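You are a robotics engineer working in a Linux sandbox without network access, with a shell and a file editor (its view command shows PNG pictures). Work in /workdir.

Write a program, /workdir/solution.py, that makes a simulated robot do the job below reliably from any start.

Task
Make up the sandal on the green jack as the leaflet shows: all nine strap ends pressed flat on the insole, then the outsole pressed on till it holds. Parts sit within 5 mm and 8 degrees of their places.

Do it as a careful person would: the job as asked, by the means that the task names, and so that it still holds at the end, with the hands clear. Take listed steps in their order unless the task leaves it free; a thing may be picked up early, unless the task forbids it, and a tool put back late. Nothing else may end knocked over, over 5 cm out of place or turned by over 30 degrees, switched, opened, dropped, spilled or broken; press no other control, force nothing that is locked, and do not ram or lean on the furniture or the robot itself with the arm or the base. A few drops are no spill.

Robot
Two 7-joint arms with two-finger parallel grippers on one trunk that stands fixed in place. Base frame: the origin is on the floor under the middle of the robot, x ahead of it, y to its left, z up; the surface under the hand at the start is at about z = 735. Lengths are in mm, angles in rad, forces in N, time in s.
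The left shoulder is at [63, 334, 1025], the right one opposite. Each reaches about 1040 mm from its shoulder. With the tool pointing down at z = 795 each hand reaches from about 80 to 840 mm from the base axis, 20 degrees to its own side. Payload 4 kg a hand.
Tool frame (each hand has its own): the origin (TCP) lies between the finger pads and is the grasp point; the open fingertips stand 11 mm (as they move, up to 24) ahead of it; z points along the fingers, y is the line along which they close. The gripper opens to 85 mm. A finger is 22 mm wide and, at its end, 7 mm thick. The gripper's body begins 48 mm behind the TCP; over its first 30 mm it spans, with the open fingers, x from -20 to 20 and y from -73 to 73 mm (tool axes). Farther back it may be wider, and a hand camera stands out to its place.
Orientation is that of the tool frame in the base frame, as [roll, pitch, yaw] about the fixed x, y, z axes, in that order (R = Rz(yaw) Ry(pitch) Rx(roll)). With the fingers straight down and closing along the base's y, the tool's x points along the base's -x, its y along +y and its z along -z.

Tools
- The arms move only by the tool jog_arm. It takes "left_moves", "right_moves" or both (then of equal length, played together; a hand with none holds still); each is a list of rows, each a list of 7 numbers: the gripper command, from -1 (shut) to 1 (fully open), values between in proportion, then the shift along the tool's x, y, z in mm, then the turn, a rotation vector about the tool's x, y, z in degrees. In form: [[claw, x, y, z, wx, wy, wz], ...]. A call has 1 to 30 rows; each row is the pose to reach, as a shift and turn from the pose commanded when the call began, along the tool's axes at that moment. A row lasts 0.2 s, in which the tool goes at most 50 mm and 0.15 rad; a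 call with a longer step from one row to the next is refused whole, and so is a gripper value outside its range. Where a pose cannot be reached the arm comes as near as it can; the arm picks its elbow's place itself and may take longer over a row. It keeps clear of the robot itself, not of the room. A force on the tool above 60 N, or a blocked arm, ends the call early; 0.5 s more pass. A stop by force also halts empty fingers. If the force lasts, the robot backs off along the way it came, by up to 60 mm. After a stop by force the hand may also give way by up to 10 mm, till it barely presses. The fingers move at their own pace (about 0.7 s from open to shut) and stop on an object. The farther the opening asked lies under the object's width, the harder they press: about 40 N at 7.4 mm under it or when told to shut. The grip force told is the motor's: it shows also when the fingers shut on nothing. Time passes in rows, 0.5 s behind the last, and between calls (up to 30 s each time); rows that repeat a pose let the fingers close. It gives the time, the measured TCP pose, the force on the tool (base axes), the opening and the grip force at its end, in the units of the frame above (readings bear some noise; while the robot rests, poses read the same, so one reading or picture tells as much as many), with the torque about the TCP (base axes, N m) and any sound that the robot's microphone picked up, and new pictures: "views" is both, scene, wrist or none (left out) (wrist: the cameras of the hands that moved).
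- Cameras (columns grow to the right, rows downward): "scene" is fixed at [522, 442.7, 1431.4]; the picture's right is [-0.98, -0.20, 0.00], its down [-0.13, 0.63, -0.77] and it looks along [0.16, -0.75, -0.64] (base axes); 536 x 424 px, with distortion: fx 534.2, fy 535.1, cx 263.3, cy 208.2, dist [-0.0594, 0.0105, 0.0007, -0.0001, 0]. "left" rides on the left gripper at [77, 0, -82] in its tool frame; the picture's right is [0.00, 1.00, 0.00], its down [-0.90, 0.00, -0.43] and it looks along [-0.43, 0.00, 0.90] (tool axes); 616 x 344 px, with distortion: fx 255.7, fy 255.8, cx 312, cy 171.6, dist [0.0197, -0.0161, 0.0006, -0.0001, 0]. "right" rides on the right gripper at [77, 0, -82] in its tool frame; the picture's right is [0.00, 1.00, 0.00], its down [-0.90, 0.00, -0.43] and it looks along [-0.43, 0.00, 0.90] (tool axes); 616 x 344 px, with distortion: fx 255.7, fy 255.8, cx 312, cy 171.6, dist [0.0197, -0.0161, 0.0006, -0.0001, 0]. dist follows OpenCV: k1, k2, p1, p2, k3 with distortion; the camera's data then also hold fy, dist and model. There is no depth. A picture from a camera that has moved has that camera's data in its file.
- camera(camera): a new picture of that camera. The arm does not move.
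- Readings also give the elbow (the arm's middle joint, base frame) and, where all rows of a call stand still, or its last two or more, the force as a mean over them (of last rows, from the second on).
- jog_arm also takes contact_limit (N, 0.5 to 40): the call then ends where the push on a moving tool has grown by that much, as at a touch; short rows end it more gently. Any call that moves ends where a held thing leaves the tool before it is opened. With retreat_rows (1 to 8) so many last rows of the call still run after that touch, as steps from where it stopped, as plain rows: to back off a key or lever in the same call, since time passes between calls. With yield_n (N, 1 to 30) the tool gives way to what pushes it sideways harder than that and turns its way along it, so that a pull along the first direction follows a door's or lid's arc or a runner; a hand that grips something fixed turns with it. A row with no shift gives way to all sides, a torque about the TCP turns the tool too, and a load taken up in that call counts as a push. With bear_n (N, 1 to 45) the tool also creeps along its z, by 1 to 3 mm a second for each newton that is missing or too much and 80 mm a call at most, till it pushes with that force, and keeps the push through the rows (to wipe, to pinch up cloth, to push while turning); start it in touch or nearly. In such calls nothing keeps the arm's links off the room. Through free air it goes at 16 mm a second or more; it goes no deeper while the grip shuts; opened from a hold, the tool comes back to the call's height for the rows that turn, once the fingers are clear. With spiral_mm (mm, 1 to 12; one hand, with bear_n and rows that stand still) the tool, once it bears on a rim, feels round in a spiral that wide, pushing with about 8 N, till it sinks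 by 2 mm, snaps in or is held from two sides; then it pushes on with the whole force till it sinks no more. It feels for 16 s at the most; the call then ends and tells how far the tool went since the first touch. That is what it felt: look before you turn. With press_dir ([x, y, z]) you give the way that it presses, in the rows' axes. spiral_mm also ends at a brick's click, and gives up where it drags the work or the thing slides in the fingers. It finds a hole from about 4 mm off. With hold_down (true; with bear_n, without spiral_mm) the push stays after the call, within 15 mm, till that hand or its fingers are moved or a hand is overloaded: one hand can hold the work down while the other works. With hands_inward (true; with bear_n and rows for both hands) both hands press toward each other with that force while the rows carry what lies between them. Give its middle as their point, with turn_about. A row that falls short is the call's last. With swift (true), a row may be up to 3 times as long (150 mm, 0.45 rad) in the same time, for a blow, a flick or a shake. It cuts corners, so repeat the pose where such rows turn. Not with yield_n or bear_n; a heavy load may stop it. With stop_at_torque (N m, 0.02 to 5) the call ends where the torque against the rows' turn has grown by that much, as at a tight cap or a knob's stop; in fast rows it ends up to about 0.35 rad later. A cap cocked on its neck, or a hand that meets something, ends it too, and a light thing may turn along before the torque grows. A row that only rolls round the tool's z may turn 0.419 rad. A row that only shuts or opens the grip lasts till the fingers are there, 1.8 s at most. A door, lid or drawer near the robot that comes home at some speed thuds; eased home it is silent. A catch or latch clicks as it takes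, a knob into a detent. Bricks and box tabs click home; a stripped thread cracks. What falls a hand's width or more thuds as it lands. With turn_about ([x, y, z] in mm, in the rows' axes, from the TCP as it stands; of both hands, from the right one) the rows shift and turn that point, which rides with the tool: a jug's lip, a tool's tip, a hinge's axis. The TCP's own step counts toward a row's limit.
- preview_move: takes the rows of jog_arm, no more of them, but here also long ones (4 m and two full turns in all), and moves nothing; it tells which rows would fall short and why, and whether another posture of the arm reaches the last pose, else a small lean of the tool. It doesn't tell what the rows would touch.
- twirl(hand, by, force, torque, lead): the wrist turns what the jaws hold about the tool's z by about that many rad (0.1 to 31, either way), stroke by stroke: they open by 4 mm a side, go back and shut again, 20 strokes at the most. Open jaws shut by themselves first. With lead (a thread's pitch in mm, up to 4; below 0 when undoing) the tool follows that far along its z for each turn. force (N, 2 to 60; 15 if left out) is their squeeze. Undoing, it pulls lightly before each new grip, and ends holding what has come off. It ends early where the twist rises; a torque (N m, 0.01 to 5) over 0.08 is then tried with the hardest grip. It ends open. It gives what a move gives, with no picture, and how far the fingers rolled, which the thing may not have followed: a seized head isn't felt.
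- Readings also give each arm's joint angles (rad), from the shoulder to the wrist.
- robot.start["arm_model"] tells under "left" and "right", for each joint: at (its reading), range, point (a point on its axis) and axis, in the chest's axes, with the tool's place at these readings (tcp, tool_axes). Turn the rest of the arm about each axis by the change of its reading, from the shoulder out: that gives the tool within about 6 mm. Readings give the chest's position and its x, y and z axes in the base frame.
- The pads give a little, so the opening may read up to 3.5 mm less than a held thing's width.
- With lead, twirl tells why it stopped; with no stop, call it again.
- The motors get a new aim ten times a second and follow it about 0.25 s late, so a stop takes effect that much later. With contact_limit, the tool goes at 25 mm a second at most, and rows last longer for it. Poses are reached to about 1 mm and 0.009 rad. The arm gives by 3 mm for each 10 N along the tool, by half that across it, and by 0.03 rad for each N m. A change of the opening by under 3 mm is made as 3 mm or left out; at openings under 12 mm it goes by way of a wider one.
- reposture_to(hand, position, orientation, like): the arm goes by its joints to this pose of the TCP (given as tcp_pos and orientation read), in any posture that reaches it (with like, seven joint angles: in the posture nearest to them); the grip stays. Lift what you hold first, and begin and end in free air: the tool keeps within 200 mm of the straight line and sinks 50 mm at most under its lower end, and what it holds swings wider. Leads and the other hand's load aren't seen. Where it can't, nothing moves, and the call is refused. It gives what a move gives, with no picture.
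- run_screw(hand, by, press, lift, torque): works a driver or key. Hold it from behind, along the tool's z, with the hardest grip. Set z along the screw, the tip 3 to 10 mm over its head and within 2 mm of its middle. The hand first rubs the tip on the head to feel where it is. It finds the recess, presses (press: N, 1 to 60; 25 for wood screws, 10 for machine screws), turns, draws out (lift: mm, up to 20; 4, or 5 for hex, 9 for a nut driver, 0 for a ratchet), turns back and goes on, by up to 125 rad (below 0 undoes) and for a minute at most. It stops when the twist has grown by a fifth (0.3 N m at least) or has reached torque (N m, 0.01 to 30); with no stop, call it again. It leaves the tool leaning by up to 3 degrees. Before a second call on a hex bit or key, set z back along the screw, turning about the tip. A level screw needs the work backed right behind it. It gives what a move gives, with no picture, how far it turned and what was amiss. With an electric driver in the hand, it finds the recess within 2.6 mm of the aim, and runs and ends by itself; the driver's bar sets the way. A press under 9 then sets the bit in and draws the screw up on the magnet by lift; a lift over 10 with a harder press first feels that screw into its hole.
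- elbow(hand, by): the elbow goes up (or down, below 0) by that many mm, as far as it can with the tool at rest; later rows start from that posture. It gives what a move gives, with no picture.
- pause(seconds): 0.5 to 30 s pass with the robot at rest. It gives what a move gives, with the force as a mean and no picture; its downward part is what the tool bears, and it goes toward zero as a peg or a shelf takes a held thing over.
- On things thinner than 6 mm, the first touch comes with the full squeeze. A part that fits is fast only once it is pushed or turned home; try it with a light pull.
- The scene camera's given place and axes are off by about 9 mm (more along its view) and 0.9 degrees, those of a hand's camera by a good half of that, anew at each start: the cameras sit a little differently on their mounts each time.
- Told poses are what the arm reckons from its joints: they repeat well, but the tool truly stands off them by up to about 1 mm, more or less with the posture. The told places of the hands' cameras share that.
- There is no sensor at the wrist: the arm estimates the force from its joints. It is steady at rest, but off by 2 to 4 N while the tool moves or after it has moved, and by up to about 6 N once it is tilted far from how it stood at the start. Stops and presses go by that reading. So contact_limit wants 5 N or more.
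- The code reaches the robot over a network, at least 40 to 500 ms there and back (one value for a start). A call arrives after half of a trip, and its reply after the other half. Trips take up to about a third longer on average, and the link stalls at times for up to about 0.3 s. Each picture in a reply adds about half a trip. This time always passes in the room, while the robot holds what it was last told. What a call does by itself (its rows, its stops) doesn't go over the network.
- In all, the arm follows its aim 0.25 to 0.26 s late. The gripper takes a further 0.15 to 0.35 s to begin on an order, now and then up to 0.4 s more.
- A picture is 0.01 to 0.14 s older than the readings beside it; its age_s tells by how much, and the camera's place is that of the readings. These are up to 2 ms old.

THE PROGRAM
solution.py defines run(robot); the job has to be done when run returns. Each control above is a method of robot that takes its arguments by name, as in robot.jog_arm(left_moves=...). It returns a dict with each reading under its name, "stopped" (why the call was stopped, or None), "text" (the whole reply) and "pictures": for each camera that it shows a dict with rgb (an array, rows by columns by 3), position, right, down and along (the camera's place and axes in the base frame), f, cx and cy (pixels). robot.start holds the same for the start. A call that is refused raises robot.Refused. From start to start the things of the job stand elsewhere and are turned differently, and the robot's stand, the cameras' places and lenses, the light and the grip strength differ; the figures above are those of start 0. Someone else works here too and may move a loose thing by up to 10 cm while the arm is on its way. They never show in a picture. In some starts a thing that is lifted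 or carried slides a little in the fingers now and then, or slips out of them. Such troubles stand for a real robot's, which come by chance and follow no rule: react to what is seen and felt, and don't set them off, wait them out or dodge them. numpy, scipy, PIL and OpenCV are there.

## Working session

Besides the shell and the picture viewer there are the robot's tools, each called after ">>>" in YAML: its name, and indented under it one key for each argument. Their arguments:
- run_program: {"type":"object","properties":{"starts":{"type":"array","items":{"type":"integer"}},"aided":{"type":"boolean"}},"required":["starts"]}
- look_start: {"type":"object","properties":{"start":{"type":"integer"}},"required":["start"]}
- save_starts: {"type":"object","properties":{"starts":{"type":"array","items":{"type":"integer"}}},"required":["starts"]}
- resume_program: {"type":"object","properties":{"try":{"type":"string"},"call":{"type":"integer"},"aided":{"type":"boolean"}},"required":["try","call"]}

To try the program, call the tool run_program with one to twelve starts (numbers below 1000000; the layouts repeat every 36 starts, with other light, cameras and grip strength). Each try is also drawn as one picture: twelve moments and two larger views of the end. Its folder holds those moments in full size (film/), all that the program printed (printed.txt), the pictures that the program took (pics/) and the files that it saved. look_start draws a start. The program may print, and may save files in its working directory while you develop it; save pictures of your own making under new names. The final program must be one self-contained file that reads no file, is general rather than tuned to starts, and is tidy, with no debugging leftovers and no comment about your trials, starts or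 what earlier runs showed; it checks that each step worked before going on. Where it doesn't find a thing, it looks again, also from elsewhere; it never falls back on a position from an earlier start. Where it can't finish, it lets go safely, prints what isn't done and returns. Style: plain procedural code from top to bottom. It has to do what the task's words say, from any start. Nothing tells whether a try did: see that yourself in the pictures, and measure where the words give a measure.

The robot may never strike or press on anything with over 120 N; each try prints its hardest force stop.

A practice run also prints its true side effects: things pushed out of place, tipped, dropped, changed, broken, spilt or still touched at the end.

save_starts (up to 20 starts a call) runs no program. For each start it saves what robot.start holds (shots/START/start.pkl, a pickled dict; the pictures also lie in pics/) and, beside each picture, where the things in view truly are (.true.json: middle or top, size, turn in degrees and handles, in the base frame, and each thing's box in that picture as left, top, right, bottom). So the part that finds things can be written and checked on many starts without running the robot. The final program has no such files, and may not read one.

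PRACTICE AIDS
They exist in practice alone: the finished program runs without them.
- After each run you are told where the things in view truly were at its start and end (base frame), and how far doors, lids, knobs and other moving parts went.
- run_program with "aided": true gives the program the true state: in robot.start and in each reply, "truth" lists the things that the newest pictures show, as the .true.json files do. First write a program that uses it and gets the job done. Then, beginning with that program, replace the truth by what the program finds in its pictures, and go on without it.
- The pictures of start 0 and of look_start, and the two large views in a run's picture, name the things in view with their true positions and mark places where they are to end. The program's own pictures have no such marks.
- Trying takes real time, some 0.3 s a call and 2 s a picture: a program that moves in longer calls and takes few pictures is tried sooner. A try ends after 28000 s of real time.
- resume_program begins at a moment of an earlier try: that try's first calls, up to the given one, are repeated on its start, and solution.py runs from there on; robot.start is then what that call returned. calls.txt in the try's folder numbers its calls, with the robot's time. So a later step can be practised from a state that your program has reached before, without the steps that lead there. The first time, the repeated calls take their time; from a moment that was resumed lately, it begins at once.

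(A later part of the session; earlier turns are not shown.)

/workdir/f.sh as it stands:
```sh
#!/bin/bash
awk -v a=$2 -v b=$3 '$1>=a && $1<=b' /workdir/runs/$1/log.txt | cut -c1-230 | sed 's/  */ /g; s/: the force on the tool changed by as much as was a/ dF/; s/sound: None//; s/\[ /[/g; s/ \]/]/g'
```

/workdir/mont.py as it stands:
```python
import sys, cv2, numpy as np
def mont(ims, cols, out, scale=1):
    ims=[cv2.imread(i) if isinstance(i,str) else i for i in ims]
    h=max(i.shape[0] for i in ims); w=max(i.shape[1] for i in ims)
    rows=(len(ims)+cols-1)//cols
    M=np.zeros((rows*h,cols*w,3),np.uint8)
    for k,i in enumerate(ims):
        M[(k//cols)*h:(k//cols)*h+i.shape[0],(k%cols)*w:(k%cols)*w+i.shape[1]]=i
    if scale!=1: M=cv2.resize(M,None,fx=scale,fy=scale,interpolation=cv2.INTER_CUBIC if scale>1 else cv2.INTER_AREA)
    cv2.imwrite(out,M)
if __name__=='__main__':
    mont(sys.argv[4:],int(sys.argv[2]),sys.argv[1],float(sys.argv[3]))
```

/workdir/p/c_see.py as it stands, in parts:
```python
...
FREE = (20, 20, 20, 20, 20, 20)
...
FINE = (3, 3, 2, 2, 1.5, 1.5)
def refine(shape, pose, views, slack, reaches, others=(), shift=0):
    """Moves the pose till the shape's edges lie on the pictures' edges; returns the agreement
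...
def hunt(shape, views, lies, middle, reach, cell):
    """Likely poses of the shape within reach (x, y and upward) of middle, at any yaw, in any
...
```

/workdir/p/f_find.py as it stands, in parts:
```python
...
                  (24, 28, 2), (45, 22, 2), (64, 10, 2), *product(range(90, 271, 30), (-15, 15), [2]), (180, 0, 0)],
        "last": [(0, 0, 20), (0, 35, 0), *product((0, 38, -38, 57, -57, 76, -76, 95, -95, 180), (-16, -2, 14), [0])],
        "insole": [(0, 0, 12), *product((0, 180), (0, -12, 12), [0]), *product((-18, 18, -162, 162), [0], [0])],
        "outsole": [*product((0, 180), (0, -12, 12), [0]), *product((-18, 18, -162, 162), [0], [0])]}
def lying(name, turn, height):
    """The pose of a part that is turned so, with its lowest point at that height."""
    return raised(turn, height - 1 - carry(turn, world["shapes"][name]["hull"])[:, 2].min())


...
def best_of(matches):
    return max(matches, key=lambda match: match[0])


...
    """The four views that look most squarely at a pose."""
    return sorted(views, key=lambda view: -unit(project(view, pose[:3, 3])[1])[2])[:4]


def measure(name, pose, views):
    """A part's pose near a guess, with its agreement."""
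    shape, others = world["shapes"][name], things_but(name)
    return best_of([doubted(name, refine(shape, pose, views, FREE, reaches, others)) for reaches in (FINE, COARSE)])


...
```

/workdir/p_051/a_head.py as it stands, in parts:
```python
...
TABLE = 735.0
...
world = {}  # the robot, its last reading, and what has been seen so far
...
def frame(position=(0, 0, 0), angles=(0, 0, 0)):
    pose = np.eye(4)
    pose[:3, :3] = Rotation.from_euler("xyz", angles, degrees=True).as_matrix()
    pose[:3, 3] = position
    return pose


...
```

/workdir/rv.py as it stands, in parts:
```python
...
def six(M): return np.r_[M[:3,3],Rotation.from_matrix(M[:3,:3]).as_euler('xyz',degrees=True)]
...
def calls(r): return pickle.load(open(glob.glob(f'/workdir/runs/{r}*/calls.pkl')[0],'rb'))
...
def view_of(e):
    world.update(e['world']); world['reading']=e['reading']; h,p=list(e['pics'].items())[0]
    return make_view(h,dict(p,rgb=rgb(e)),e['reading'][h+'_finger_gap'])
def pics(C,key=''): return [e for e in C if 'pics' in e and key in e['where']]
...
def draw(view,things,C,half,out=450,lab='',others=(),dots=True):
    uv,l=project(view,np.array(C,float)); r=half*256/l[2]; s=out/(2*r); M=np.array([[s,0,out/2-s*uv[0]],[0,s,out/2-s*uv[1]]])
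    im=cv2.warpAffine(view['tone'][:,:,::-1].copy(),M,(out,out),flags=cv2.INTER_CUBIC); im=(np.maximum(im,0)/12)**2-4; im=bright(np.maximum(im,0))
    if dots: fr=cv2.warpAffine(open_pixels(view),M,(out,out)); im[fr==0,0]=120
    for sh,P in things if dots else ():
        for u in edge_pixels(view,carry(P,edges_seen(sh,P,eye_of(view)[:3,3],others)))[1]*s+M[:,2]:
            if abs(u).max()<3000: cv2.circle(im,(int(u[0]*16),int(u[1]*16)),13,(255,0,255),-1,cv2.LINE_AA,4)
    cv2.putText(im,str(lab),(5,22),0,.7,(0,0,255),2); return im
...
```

```bash
cd /workdir && ./f.sh 053_start3055 1110 1352 | grep -E 'measure|held .* gap 5|PLACED|grip' | cut -c1-150
```

```text
1113 1920s measure insole 0.67 rel [5.7 -0.5 114.6 -0.8 -0.3 0.6] err [0.7 -1.3 -0.4 -0.8 -0.3 -0.2] tilt 0
1113 1920s PLACED insole u[6.9 -0.2 84.4 0.6] l[5.9 1.8 81. 0.8] i[5. 0.7 115. 0.8] [0.2, 0.2, 0.2, 0.2, 0.2, 0.2, 0.2, 0.2, 0.2]
1119 1929s measure insole 0.66 rel [5.7 -0.5 114.8 -1. -0.3 0.6] err [0.7 -1.3 -0.2 -1. -0.3 -0.2] tilt 0
1125 1941s measure outsole 0.92 rel [-248.1 11.8 7.6 -0.6 -0.1 3.8] err [0.2 -1.2 0.6 -0.6 -0.1 -0.1] tilt 0
1132 1952s grip outsole right True score 0.83 gap 43.3 13.2 roll -0 pitch -10 yaw -0 flip 0 cost -2.0
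1145 1966s held True 0.70 gap 57.1 rel [7.3 -1. 132.9 -0.2 3.3 0.7] err [1.2 -0.8 -1.1 -0.2 3.3 -0.1] tilt 2
1156 1982s measure outsole 0.87 rel [4.8 -0.8 126.1 -1.3 -0.3 0.6] err [-0.2 -1.6 0.1 -1.3 -0.3 -0.2] tilt 0
1161 1991s grip outsole right True score 0.78 gap 58.4 38.8 roll -0 pitch -10 yaw -0 flip 0 cost -2.0
1165 1994s held True 0.73 gap 58.4 rel [4.8 0.4 187.1 -1. 0.9 0.9] err [0.8 -0.2 0.1 -1. 0.9 0.1] tilt 1
1167 1996s held True 0.72 gap 58.4 rel [5.7 -0.2 187.1 -0.3 -0.1 0.5] err [0.6 0.1 0.1 -0.3 -0.1 -0.3] tilt 1
1169 1998s held True 0.72 gap 58.4 rel [6.1 -0.6 160. 0.2 -0. 0.5] err [1.1 -0.3 0. 0.2 -0. -0.3] tilt 2
1172 2001s held True 0.74 gap 58.4 rel [6.1 -0.1 133.4 -0.1 -0.2 0.8] err [1.1 0.2 0.4 -0.1 -0.2 0.] tilt 1
1181 2015s measure outsole 0.86 rel [4.7 -1.1 126.9 -1.9 0.4 0.7] err [-0.4 -0.9 -0.1 -1.9 0.4 -0.1] tilt 1
1186 2023s grip outsole right True score 0.76 gap 58.0 39.7 roll -0 pitch -10 yaw -0 flip 0 cost -2.0
1190 2027s held True 0.74 gap 58.0 rel [5.9 -0.7 187.2 -1.9 1. 0.9] err [0.8 -0.5 0.2 -1.9 1. 0.1] tilt 1
1192 2029s held True 0.74 gap 58.0 rel [5.2 0.1 187.6 -0.3 -0. 0.8] err [0.2 -0.6 -0.4 -0.3 -0. 0.] tilt 1
1194 2031s held True 0.73 gap 58.0 rel [6. 0.4 159.6 0.3 -0.4 0.8] err [1. -0.3 -0.4 0.3 -0.4 0.] tilt 1
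1199 2036s held True 0.73 gap 58.0 rel [5. -1.4 133.4 0. -0.4 0.6] err [0.8 -0.1 -0.6 0. -0.4 -0.2] tilt 1
1210 2052s measure outsole 0.85 rel [5.6 -1.5 126.2 -1.3 -0.2 0.4] err [0.5 -1.3 0.2 -1.3 -0.2 -0.4] tilt 0
1215 2060s grip outsole right True score 0.77 gap 58.4 39.7 roll -0 pitch -10 yaw -0 flip 0 cost -2.0
1219 2064s held True 0.73 gap 58.4 rel [5.8 -1.7 186.9 -1.3 0.5 0.5] err [0.7 -0.5 -0.1 -1.3 0.5 -0.3] tilt 0
1221 2066s held True 0.73 gap 58.4 rel [5.5 -0.8 187.6 -0.2 -0.2 0.5] err [0.5 -0.6 -0.4 -0.2 -0.2 -0.3] tilt 1
1223 2068s held True 0.71 gap 58.4 rel [5.7 0.8 160.1 0.3 -0.2 0.5] err [0.7 0. 0.1 0.3 -0.2 -0.3] tilt 2
1228 2072s held True 0.73 gap 58.4 rel [5.8 0.3 133.8 0.1 0.1 0.8] err [0.8 -0.4 -0.2 0.1 0.1 -0.1] tilt 1
1237 2086s measure outsole 0.86 rel [5.2 -1.6 126.1 -1.2 -0.2 0.3] err [0.1 -1.3 0.1 -1.2 -0.2 -0.5] tilt 0
1243 2096s grip outsole right True score 0.77 gap 58.4 39.7 roll -0 pitch -10 yaw -0 flip 0 cost -2.0
1247 2100s held True 0.72 gap 58.4 rel [5.3 -2. 187.1 -0.9 0.7 0.4] err [0.2 -0.8 0.1 -0.9 0.7 -0.4] tilt 0
1249 2101s held True 0.73 gap 58.4 rel [6.2 -0.2 187.3 -0.3 -0.1 0.5] err [0.2 0.1 0.3 -0.3 -0.1 -0.3] tilt 1
1251 2104s held True 0.71 gap 58.4 rel [5.3 0.4 160.4 0.2 0. 0.5] err [0.4 -0.4 -0.6 0.2 0. -0.3] tilt 2
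1256 2108s held True 0.73 gap 58.4 rel [6. -0.5 133.6 0.2 0. 1.] err [1. -0.3 -0.4 0.2 0. 0.2] tilt 1
1266 2123s measure outsole 0.85 rel [4.2 -0.9 126.2 -1.2 -0.1 2.] err [0.2 -1.6 0.2 -1.2 -0.1 0.1] tilt 0
1273 2133s grip outsole right True score 0.76 gap 58.4 39.4 roll -0 pitch -10 yaw -0 flip 0 cost -2.0
1277 2137s held True 0.72 gap 58.4 rel [5.2 -1.5 187.8 -1.2 0.7 2.1] err [0.1 -0.3 -0.2 -1.2 0.7 0.3] tilt 0
1279 2139s held True 0.72 gap 58.4 rel [6. -0.2 187.3 -0.2 -0.1 0.9] err [1. -0.9 -0.7 -0.2 -0.1 0.1] tilt 1
1281 2141s held True 0.72 gap 58.4 rel [5.9 0.4 160. 0.3 -0. 0.4] err [0.9 -0.3 0. 0.3 -0. -0.4] tilt 2
1285 2145s held True 0.73 gap 58.4 rel [5.1 -0.2 133.3 -0.2 0. 0.3] err [1.1 0.1 -0.7 -0.2 0. -0.5] tilt 1
1295 2160s measure outsole 0.86 rel [5.6 -1.5 126.1 -1.2 -0.2 0.7] err [-0.5 -1.3 0.1 -1.2 -0.2 -0.1] tilt 0
1300 2168s grip outsole right True score 0.77 gap 58.4 39.7 roll -0 pitch -10 yaw -0 flip 0 cost -2.0
1304 2172s held True 0.73 gap 58.4 rel [5.7 -1.6 187.2 -0.9 0.7 0.9] err [0.6 -0.3 0.2 -0.9 0.7 0.1] tilt 0
1306 2173s held True 0.73 gap 58.4 rel [6.7 -0.1 187. -0.2 -0.2 0.4] err [0.7 -0.8 0. -0.2 -0.2 -0.4] tilt 1
1308 2176s held True 0.72 gap 58.4 rel [5.9 0.1 160.1 0.2 0. 0.9] err [0.9 -0.7 0.1 0.2 0. 0.1] tilt 1
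1311 2178s held True 0.73 gap 58.4 rel [5. 0.2 133. 0.1 -0. 0.9] err [1. -0.5 -0. 0.1 -0. 0.1] tilt 1
1321 2193s measure outsole 0.86 rel [5.4 -1.5 124.9 -1.3 -0.1 0.3] err [0.3 -1.3 -0.1 -1.3 -0.1 -0.5] tilt 0
1328 2204s grip outsole right True score 0.77 gap 58.4 39.9 roll -0 pitch -10 yaw -0 flip 0 cost -2.0
1332 2208s held True 0.73 gap 58.4 rel [7.5 -0.7 187.6 -1.2 0.7 0.3] err [0.4 -0.5 -0.4 -1.2 0.7 -0.5] tilt 0
1334 2209s held True 0.73 gap 58.4 rel [5.2 -0.1 187.4 0.3 0.1 0.8] err [1.2 -0.8 -0.6 0.3 0.1 0.] tilt 1
1336 2211s held True 0.72 gap 58.4 rel [6.3 0.1 159.4 -0.2 0.1 0.8] err [0.3 -0.7 -0.6 -0.2 0.1 0.] tilt 1
1339 2214s held True 0.73 gap 58.4 rel [5.8 -0.4 133. -0. -0.5 0.3] err [0.8 -0.1 0. -0. -0.5 -0.5] tilt 1
1351 2231s measure outsole 0.86 rel [5.1 -0.7 124.8 -1.2 -0.2 1.] err [0.1 -1.5 -0.2 -1.2 -0.2 0.2] tilt 0
1351 2231s PLACED outsole u[7.1 -1.2 84.4 1.8] l[5.9 1.8 81. 1.8] i[2.1 -0.5 115. 1.8] o[5. 0.7 125. 0.8] [0.2, 0.2, 0.2, 0.2, 0.2, 0.2, 0.2, 0.2, 0.2
```

```bash
cd /workdir && export OMP_NUM_THREADS=1 OPENBLAS_NUM_THREADS=1 && python - <<'E'
from rv import *
C=calls('053_start3049'); SE=pics(C,'survey')[12:24]; S=[view_of(e) for e in SE]; sh=world['shapes']['last']
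T=frame((539,-374,758),(0,0,-96))
best=best_of([measure('last',T@frame(angles=(r,p,0)),aimed_at(S,T)) for r in(-65,65) for p in (-10,0,10)]); print(best[0],six(best[1]))
lies=[lying('last',frame(angles=(r,p,0)),TABLE+h) for r,p,h in LIES['last']]
H=hunt(sh,S,lies,AREA[0],(*AREA[1],0),3)
R=[(*refine(sh,P,aimed_at(S,P),FREE,FINE),k) for k,P in enumerate(H)]
for s,P,k in sorted(R,key=lambda r:-r[0])[:12]: print(k,'%.2f'%s,six(P))
print([(k,round(s,2),six(H[k])) for s,P,k in R if norm(P[:3,3]-T[:3,3])<30])
F=frame((869.6,-486.4,771.4),(-74.8,10.7,-178.5))
mont([draw(v,[(sh,best[1])],T[:3,3],110,340) for v in aimed_at(S,T)]+[draw(v,[(sh,F)],F[:3,3],110,340) for v in aimed_at(S,F)],4,'v/a.png',1)
E
```

```text
0.6114074951551084 [ 538.6 -373.1  757.8   65.1    5.2  -95.5]
4 0.52 [ 870.2 -486.9  769.8  -74.7   11.7 -178.3]
62 0.46 [ 874.3 -490.   758.6  -75.1   -0.4  178.4]
6 0.46 [ 874.  -488.   765.9   74.4  -16.3    3.1]
1 0.45 [ 871.1 -486.   773.2   74.5   15.6   -5.8]
0 0.43 [ 883.8 -489.1  762.7  -74.6  -13.1  175.1]
34 0.41 [ 906.1 -490.8  758.3  -75.    -0.9  178.4]
59 0.38 [ 838.4 -484.4  777.8   72.7  -29.     7.8]
30 0.34 [856.9 109.6 760.2  91.5  -7.6 -91.5]
66 0.33 [ 640.6 -466.4  765.9  -77.6   15.  -178.6]
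23 0.33 [ 905.8 -491.   757.7   74.2   18.8   -6.6]
48 0.33 [ 908.4 -489.3  764.3   74.7  -12.2    1.9]
36 0.32 [861.4 312.8 761.8  91.7 -11.8 -91.6]
[]
```

View /workdir/v/a.png

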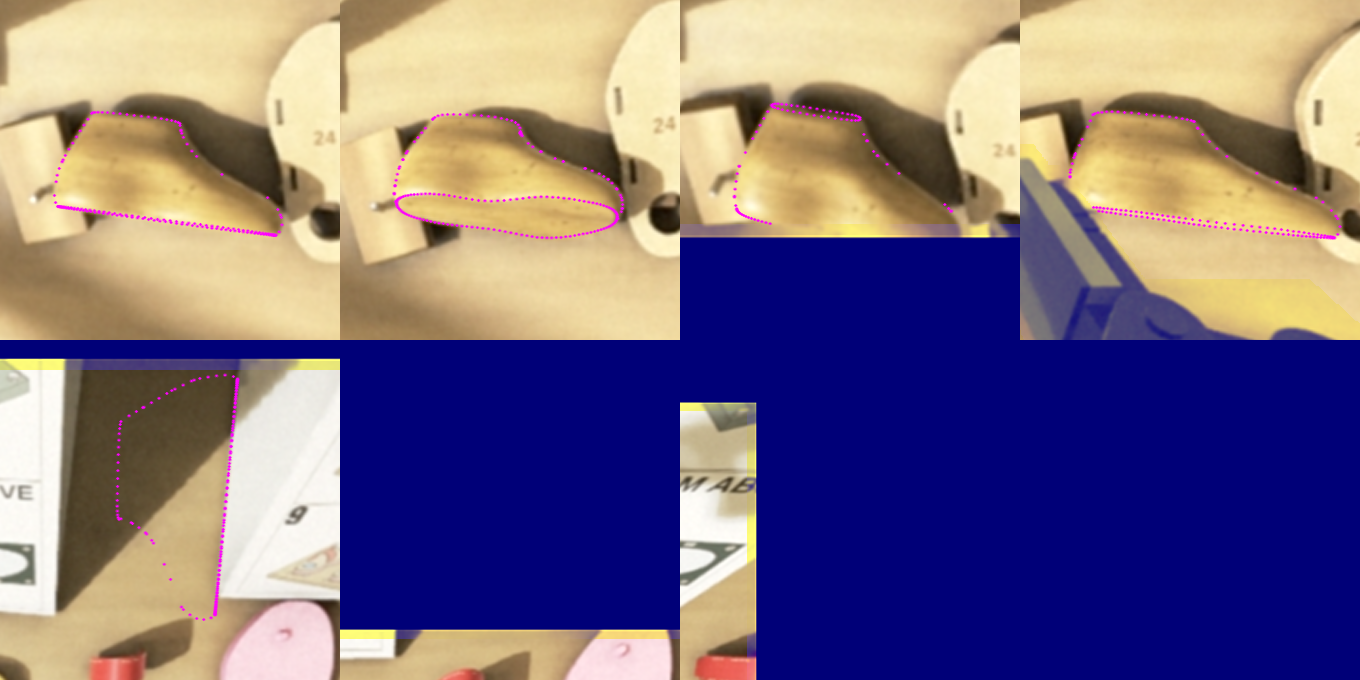

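```bash
cd /workdir && wc -l p/*.py && cat p/a_head.py p/e_plan.py p/f_find.py
```

```text
   65 p/a_head.py
  229 p/b_shapes.py
  342 p/c_see.py
  191 p/d_move.py
  162 p/e_plan.py
  148 p/f_find.py
  283 p/g_place.py
  103 p/h_press.py
   44 p/i_run.py
 1567 total
"""Lasts a sandal on the jack: upper, last, insole, nine strap ends, outsole.

Parts are found by matching edge models in the hand cameras' pictures. Poses are 4 x 4
matrices in mm, angles are in degrees. A part's own frame lies at its middle, with x
toward the toe and z toward the sole.
"""
from itertools import product

import cv2
import numpy as np
from numpy.linalg import inv, norm
from scipy.interpolate import CubicSpline, PchipInterpolator
from scipy.ndimage import distance_transform_edt
from scipy.spatial.transform import Rotation

TABLE = 735.0
HANDS = ("left", "right")
world = {}  # the robot, its last reading, and what has been seen so far


# ---------------------------------------------------------------------------- geometry

def frame(position=(0, 0, 0), angles=(0, 0, 0)):
    pose = np.eye(4)
    pose[:3, :3] = Rotation.from_euler("xyz", angles, degrees=True).as_matrix()
    pose[:3, 3] = position
    return pose


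def twist(shift, turn):
    pose = frame(shift)
    pose[:3, :3] = Rotation.from_rotvec(turn, degrees=True).as_matrix()
    return pose


def turn_of(pose):
    return Rotation.from_matrix(pose[..., :3, :3]).as_rotvec(degrees=True)


def pointing_down(position, yaw):
    return frame(position, (0, 180, yaw))


def raised(pose, height):
    return frame((0, 0, height)) @ pose


def apart(a, b):
    """Distance and angle between two poses."""
    return norm(a[:3, 3] - b[:3, 3]), norm(turn_of(inv(a) @ b))


def carry(pose, points):
    """Moves points; a direction in columns 3 to 5 is turned with them."""
    points = np.asarray(points, float)
    moved = points[..., :3] @ pose[:3, :3].T + pose[:3, 3]
    if points.shape[-1] == 3:
        return moved
    return np.concatenate([moved, points[..., 3:] @ pose[:3, :3].T], -1)


def unit(v):
    return v / (norm(v, axis=-1, keepdims=True) + 1e-9)


# ---------------------------------------------------------------------------- planning
# A grasp tells the tool's pose in a part's frame as it is taken, and as it is held once the pads have turned
# the part straight; also the openings on the way in and out, the widest one of a sound hold, and how awkward it is.
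# A plan is a grasp with the hand that makes it and the seat that the part goes to.

SOLES = ("insole", "outsole")
ORDER = ("upper", "last", *SOLES)
SEATS = {"upper": frame((6.9, -2.0, 84.4)), "last": frame((5.8, 0, 81.5)),
         "insole": frame((5.8, 0, 115.2)), "outsole": frame((5.8, 0, 125.5))}  # on the jack
PIN, LEAFLET = (-25, 0, 0), 218  # the jack's pin, and how far behind the jack the leaflet leans back
# Width between the pads, and the openings on the way in, to let go, and to hold.
JAWS = {"upper": (14.2, 25, 25, 0), "last": (45.9, 64, 56, 0), "insole": (43.5, 60, 54, 0), "outsole": (46, 74, 74, 40)}
TIP_EDGE = (-11, 0, fingertip(0))  # the shut fingertips' edge that is lowest when the hand leans


def flattened(pose):
    return frame((*pose[:2, 3], 0), (0, 0, np.degrees(np.arctan2(pose[1, 0], pose[0, 0]))))


def upside_down(pose):
    return pose[2, 2] < -0.5


def seat_of(name):
    """Where a part belongs. The insole turns with the upper about the pin, and the outsole goes where the
    insole is. Both go midway between the heel straps, whose tips barely admit the outsole's filler."""
    jack = world["poses"]["jack"]
    seat = jack @ SEATS[name]
    if name not in SOLES:
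        return seat
    if name == "insole":
        yaw = np.clip(turn_of(inv(jack) @ world["poses"]["upper"])[2], -4, 4)
        seat = jack @ frame(PIN, (0, 0, yaw)) @ inv(frame(PIN)) @ SEATS[name]
    else:
        seat = raised(flattened(world["poses"]["insole"]), seat[2, 3])
    straps = carry(inv(seat) @ world["poses"]["upper"], [strap_axes(strap)[0] for strap in STRAPS[7:]])
    return seat @ frame((0, np.clip(straps[:, 1].mean(), -2, 2), 0))


def side_grasp(x, y, z, width, angles, flip):
    """The tool across a part's width, with the point (x, y, z) midway between the pads' lowest corners."""
    roll, pitch, yaw = angles
    pose = frame(angles=(roll, 0, yaw)) @ frame(angles=(0, pitch, 0)) @ pointing_down((0, 0, 0), 180 + flip)
    pad = carry(pose, box_fill(-11, 11, -0.7, 0.7, fingertip(width) - 12, fingertip(width) + 0.7))
    low = pad[pad[:, 2] < pad[:, 2].min() + 6]
    return frame((x - low[:, 0].mean(), y - low[:, 1].mean(), z - low[:, 2].min())) @ pose


def righting_grasps(name):
    """Grasps round the heel of a last or an upper that has fallen over: each with its roll, the fingertips'
    y and z, and the width there. Taken askew, the last rolls a little between the pads."""
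    square, askew = [(180, 1.3, 2, 55)], []
    if name == "last":
        square = [(90, 4, 0, 63), (-90, -5.5, 0, 63), (180, -1, 22, 48)]
        askew = [[(46 * side, -0.8, z, 60), (28 * side, -0.8, 15, 52)] for side in (-1, 1) for z in (4.5, 7)]
    for sections, pitch, flip in product([*zip(square, square), *askew], range(-60, 61, 15), (0, 180)):
        taken, held = [frame((-30, y, z), (roll, 0, 0)) @ side_grasp(0, 0, 0, width, (0, pitch, 0), flip)
                       for roll, y, z, width in sections]
        opening = sections[0][3] + 12
        yield dict(taken=taken, held=held, opening=opening, release=opening, widest=sections[1][3] + 5,
                   cost=7 + (pitch / 30) ** 2 + flip / 120)


def grasps(name):
    width, opening, release = JAWS[name][:3]
    usual = dict(opening=opening, release=release, widest=release - 5)
    if name not in SOLES:
        yield from righting_grasps(name)
    if name == "upper":  # by the two edges of a heel strap
        for (strap, side), tilt, flip in product(zip(STRAPS[7:], (-1, 1)), range(0, 131, 10), (0, 180)):
            pose = frame((*strap[:2], 18), (-tilt * side, 0, 0)) @ pointing_down((0, 0, 17), 90 * side + flip)
            yield dict(usual, taken=pose, held=pose, cost=abs(tilt - 30) / 20 + flip / 120)
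        return
    rolls = [0] if name == "last" else range(-6, 7, 3)
    yaws = {"last": [0], "insole": range(-30, 31, 6), "outsole": range(-18, 19, 6)}[name]
    for roll, pitch, yaw, flip in product(rolls, range(-50, 41, 10), yaws, (0, 180)):
        askew, straight = abs(yaw) > 6, np.clip(yaw, -6, 6)
        x, y, z = {"last": (-48, -1.5, 13 - 0.08 * abs(pitch)),
                   "insole": (-48 + 4 * askew, -1.3, -3.2 - 0.38 * abs(roll) - 0.04 * abs(pitch) - 2.5 * askew),
                   "outsole": (-22, -0.6 - 0.25 * straight, -5.5 + 0.35 * abs(roll))}[name]
        taken = side_grasp(x + 0.45 * abs(yaw - straight), y, z, width, (roll, pitch, yaw), flip)
        held = side_grasp(x, y, z, width, (roll, pitch, straight), flip)
        for face in [frame(), frame((0, -2, 0), (180, 0, 0))][:1 + (name in SOLES)]:
            yield dict(usual, taken=face @ taken, held=face @ held, opening=min(85, opening + 0.45 * abs(yaw)),
                       cost=(roll / 3) ** 2 + ((pitch + 10) / 25) ** 2 + (yaw / 11) ** 2 + flip / 120)


def drawn_off(pose, distance):
    """The tool's pose drawn off what is between its jaws, as nearly upward as the jaws allow."""
    return frame(distance * unit((0, 0, 1) - pose[2, 1] * pose[:3, 1])) @ pose


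def clearance(points, things):
    least = ROOM
    for shape, pose in things:
        cells = (carry(inv(pose), points) + 0.5 - shape["corner"]).astype(int)
        index = np.ravel_multi_index(cells.T, shape["grid"].shape, mode="clip")
        least = min(least, shape["distance"].ravel()[index].min())
    return least


def things_but(*names):
    """The jack and the parts that have been seen, as (shape, pose)."""
    return [(world["shapes"][name], pose) for name, pose in world["poses"].items() if name not in names]


def risk(name, pose, grasp, opening):
    """How near the hand comes to other things as it takes or leaves a part at a pose."""
    hull = hand_hull(opening)
    points = np.vstack([carry(drawn_off(pose @ grasp, back), hull) for back in (0, 12, 25, 45)])
    room = min(clearance(points, things_but(name)), 2 + clearance(points, [(world["shapes"][name], pose)]))
    if room < 2.5 or points[:, 2].min() < TABLE - 1:
        return np.inf
    beyond = (carry(inv(world["poses"]["jack"]), points) @ (1, 0, -0.3)).max() - LEAFLET
    return (max(0, 7 - room) / 2.5) ** 2 + max(0, beyond / 5) ** 2


def easiest(plans):
    return min(plans, key=lambda plan: plan["cost"])


def plan_for(name, seat, favoured=None):
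    """The plan that brings a part from where it is to a seat with most ease; without a hand
    where there is none. Grasps like those that have failed count as harder."""
    pose, ways, options = world["poses"][name], world["grasps"][name], []
    taken, held = [np.array([way[key] for way in ways]) for key in ("taken", "held")]
    costs = np.array([way["cost"] for way in ways])
    for failed in world["failed"][name]:
        costs += 3 * np.exp(-norm(turn_of(inv(failed) @ taken), axis=1) / 20)
    stations = np.stack([pose @ taken, raised(pose, 45) @ taken, seat @ held, raised(seat, 60) @ held], 1)
    downward = np.flatnonzero(stations[:, :, 2, 2].max(1) < -0.1)
    for hand in HANDS:
        totals = costs[downward] + strain(hand, stations[downward]).max(1) - 2 * (hand == favoured)
        options += [(cost, hand, k) for k, cost in zip(downward, totals)]
    best = dict(cost=np.inf, hand=None)
    for cost, hand, k in sorted(options):
        if cost >= best["cost"]:
            break
        cost += risk(name, pose, taken[k], ways[k]["opening"])
        if cost < best["cost"]:
            cost += risk(name, seat, held[k], ways[k]["release"])
        best = easiest([best, dict(ways[k], cost=cost, hand=hand, seat=seat)])
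    return best


def hand_for(name):
    return plan_for(name, world["poses"]["jack"] @ SEATS[name])["hand"] or HANDS[int(world["poses"][name][1, 3] < -50)]


def presser(points):
    """A hand that reaches the points with its shut fingers leaning toward its shoulder, and
    its pose when the fingertips' edge is at the origin."""
    options = []
    for hand, lean in product(HANDS, (15, 22, 30, 38)):
        x, y, _ = np.mean(points, 0) - shoulder(hand)
        pose = frame(angles=(0, -lean, np.degrees(np.arctan2(y, x)))) @ pointing_down((0, 0, 0), 180)
        pose = pose @ frame(np.negative(TIP_EDGE))
        cost = strain(hand, [frame(point) @ pose for point in points]).max()
        options.append((cost + lean / 8 + np.hypot(x, y) / 200, hand, pose))
    return min(options, key=lambda option: option[0])[1:]


# ----------------------------------------------------------------------------- finding

AREA = (635, -100), (355, 440)  # the middle of the table's part that is searched, and how far round it
# The agreement that makes a best match count. From CERTAIN times that, no other is looked for.
SURE, CERTAIN = {"jack": 0.4, "upper": 0.35, "last": 0.42, "insole": 0.44, "outsole": 0.48}, 1.45
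# How parts mostly lie: roll, pitch, and the height of their lowest point over the table.
LIES = {"upper": [(0, 0, 1), (0, 0, 13), (-66, 4, 2), (-45, 15, 2), (-24, 28, 2), (0, 32, 2), (0, 16, 2),
                  (24, 28, 2), (45, 22, 2), (64, 10, 2), *product(range(90, 271, 30), (-15, 15), [2]), (180, 0, 0)],
        "last": [(0, 0, 20), (0, 35, 0), *product((0, 38, -38, 57, -57, 76, -76, 95, -95, 180), (-16, -2, 14), [0])],
        "insole": [(0, 0, 12), *product((0, 180), (0, -12, 12), [0]), *product((-18, 18, -162, 162), [0], [0])],
        "outsole": [*product((0, 180), (0, -12, 12), [0]), *product((-18, 18, -162, 162), [0], [0])]}


def lying(name, turn, height):
    """The pose of a part that is turned so, with its lowest point at that height."""
    return raised(turn, height - 1 - carry(turn, world["shapes"][name]["hull"])[:, 2].min())


def survey(count):
    """Views of the whole table. Each survey looks from other places than the one before."""
    shift, roll = [(0, 0), (50, 12), (-50, -12)][count % 3]
    views = []
    for hand, outer, inner in (("right", -400, -160), ("left", 200, -40)):
        park(other(hand))
        for x, y in [(x, outer) for x in (490, 650, 810)] + [(x, inner) for x in (810, 650, 490)]:
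            views.append(look(hand, (x, y + shift, TABLE), 380, (roll, 0, 0)))
    return views


def best_of(matches):
    return max(matches, key=lambda match: match[0])


def doubted(name, match):
    """Other soles on the table look much like these from below, so such a match counts for less."""
    score, pose = match
    return score ** 2 if name in SOLES and upside_down(pose) else score, pose


def aimed_at(views, pose):
    """The four views that look most squarely at a pose."""
    return sorted(views, key=lambda view: -unit(project(view, pose[:3, 3])[1])[2])[:4]


def measure(name, pose, views):
    """A part's pose near a guess, with its agreement."""
    shape, others = world["shapes"][name], things_but(name)
    return best_of([doubted(name, refine(shape, pose, views, FREE, reaches, others)) for reaches in (FINE, COARSE)])


def search(name, views, middle, reach, best=None):
    """The best match of a part in the views, with its agreement. It is sought in its usual lies and, where those
    agree poorly, in any lie up to the work's height. Views from close by come with the best match so far."""
    shape, close = world["shapes"][name], best is not None
    rolls = [roll for roll in range(0, 360, 15) if name not in SOLES or not 45 < roll % 180 < 135]
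    rounds = [(CERTAIN, LIES[name], 0, 2 if close else 3, FINE),
              (1.2 if close else 0.9, product(rolls, range(-36, 37, 12), [1]), 128, 4, COARSE)]
    for enough, lies, rise, cell, reaches in rounds:
        if not best or best[0] < enough * SURE[name]:
            lies = [lying(name, frame(angles=(roll, pitch, 0)), TABLE + height) for roll, pitch, height in lies]
            _, found = best_of([doubted(name, refine(shape, pose, aimed_at(views, pose), FREE, reaches))
                                for pose in hunt(shape, views, lies, middle, (*reach, rise), cell)])
            match = measure(name, found, aimed_at(views, found))
            best = best_of([best or match, match])
    return best


def find_jack():
    """Finds the jack, sets both hand cameras right on it, and finds the parts roughly."""
    shape = world["shapes"]["jack"]
    for count in range(3):
        views = survey(count)
        own = {hand: [view for view in views if view["hand"] == hand] for hand in HANDS}
        for hand in HANDS:
            calibrate_roughly(hand, own[hand])
        _, rough = best_of([refine(shape, pose, aimed_at(views, pose), LEVEL, COARSE, shift=8)
                            for pose in hunt(shape, views, [frame((0, 0, TABLE))], AREA[0], (*AREA[1], 0), 3)])
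        jacks, scores = {}, []
        for hand in HANDS:
            park(other(hand))
            close = [look(hand, carry(rough, (0, 0, 40)), 235, angles)
                     for angles in ((0, 0, 0), (0, -25, -80), (0, -25, 80), (0, -20, 0))]
            jacks[hand] = calibrate(hand, rough, close, blend(close + own[hand]))
            scores.append(agreement(shape, [jacks[hand]] * len(close), close))
        if min(scores) > SURE["jack"] and apart(*jacks.values())[0] < 5:
            world.update(jack=jacks, survey=views)
            world["poses"]["jack"] = jacks["right"]
            for name in ORDER:
                world["poses"][name] = search(name, views, *AREA)[1]
            return
    raise RuntimeError("the jack was not found")


def bare_place(views, things, size):
    """The plainest patch of table top of a size (x, y) that is in easy reach and away from the things."""
    points = np.stack(np.meshgrid(np.arange(270, 860, 3), np.arange(-400, 400, 3), [TABLE]), -1)[:, :, 0]
    clutter, votes = 0.3, 0.3
    for view in views:
        pixels = project(view, points)[0]
        edges = norm(edge_field(sample(view["tone"], pixels), 0.5), axis=2)
        free = cv2.erode(sample(open_pixels(view), pixels, cv2.INTER_NEAREST), np.ones((5, 5), np.uint8))
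        clutter = clutter + free * (edges + 1 - colour_share(view, "wood", pixels))
        votes = votes + free
    clutter = np.pad((clutter / votes)[2:-2, 2:-2], 2, constant_values=3)
    cost = cv2.blur(clutter ** 4, (size[0] // 3, size[1] // 3)).clip(0) ** 0.25
    cost += (norm(points[..., :2] - (550, 0), axis=2) / 900) ** 2
    for _, pose in things:
        cost += np.maximum(0, 1 - norm(points[..., :2] - pose[:2, 3], axis=2) / 180)
    return frame(points.reshape(-1, 3)[cost.argmin()])


def see_with(hand):
    """Shifts all that has been seen to where this hand's camera sees it."""
    change = world["jack"][hand] @ inv(world["poses"]["jack"])
    world["poses"] = {name: change @ pose for name, pose in world["poses"].items()}


def close_views(hand, pose, distance=235, swing=0):
    park(other(hand))
    return [look(hand, pose[:3, 3], distance, (roll, 0, swing)) for roll in (-25, 25, 0)]


def grounded(name, pose):
    """A sole that is seen at the table's own height lies level on it."""
    height = TABLE - world["shapes"][name]["hull"][:, 2].min()
    level = raised(flattened(pose), height) @ frame(angles=(180 * upside_down(pose), 0, 0))
    return level if name in SOLES and pose[2, 3] < height + 2.5 else pose


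def locate(name, hand):
    """Measures a part from close by. Where it is not at its last known place, looks round
    that place, and then over the whole table. Returns the views that showed it."""
    for count, swing in enumerate((0, 0, 35, -35, 0), 1):
        see_with(hand)
        guess = world["poses"][name]
        views = close_views(hand, guess, swing=swing)
        score, pose = search(name, views, guess[:2, 3], (130, 130), measure(name, guess, views))
        if score > SURE[name] and apart(pose, guess)[0] < 40:
            world["poses"][name] = grounded(name, pose)
            return views
        if score < SURE[name]:
            score, pose = best_of([(score, pose), search(name, survey(count), *AREA)])
        if score > 0.7 * SURE[name] and apart(pose, guess)[0] > 10:
            world["poses"][name] = pose
            hand = hand_for(name)
    raise RuntimeError(f"the {name} was not found")
```

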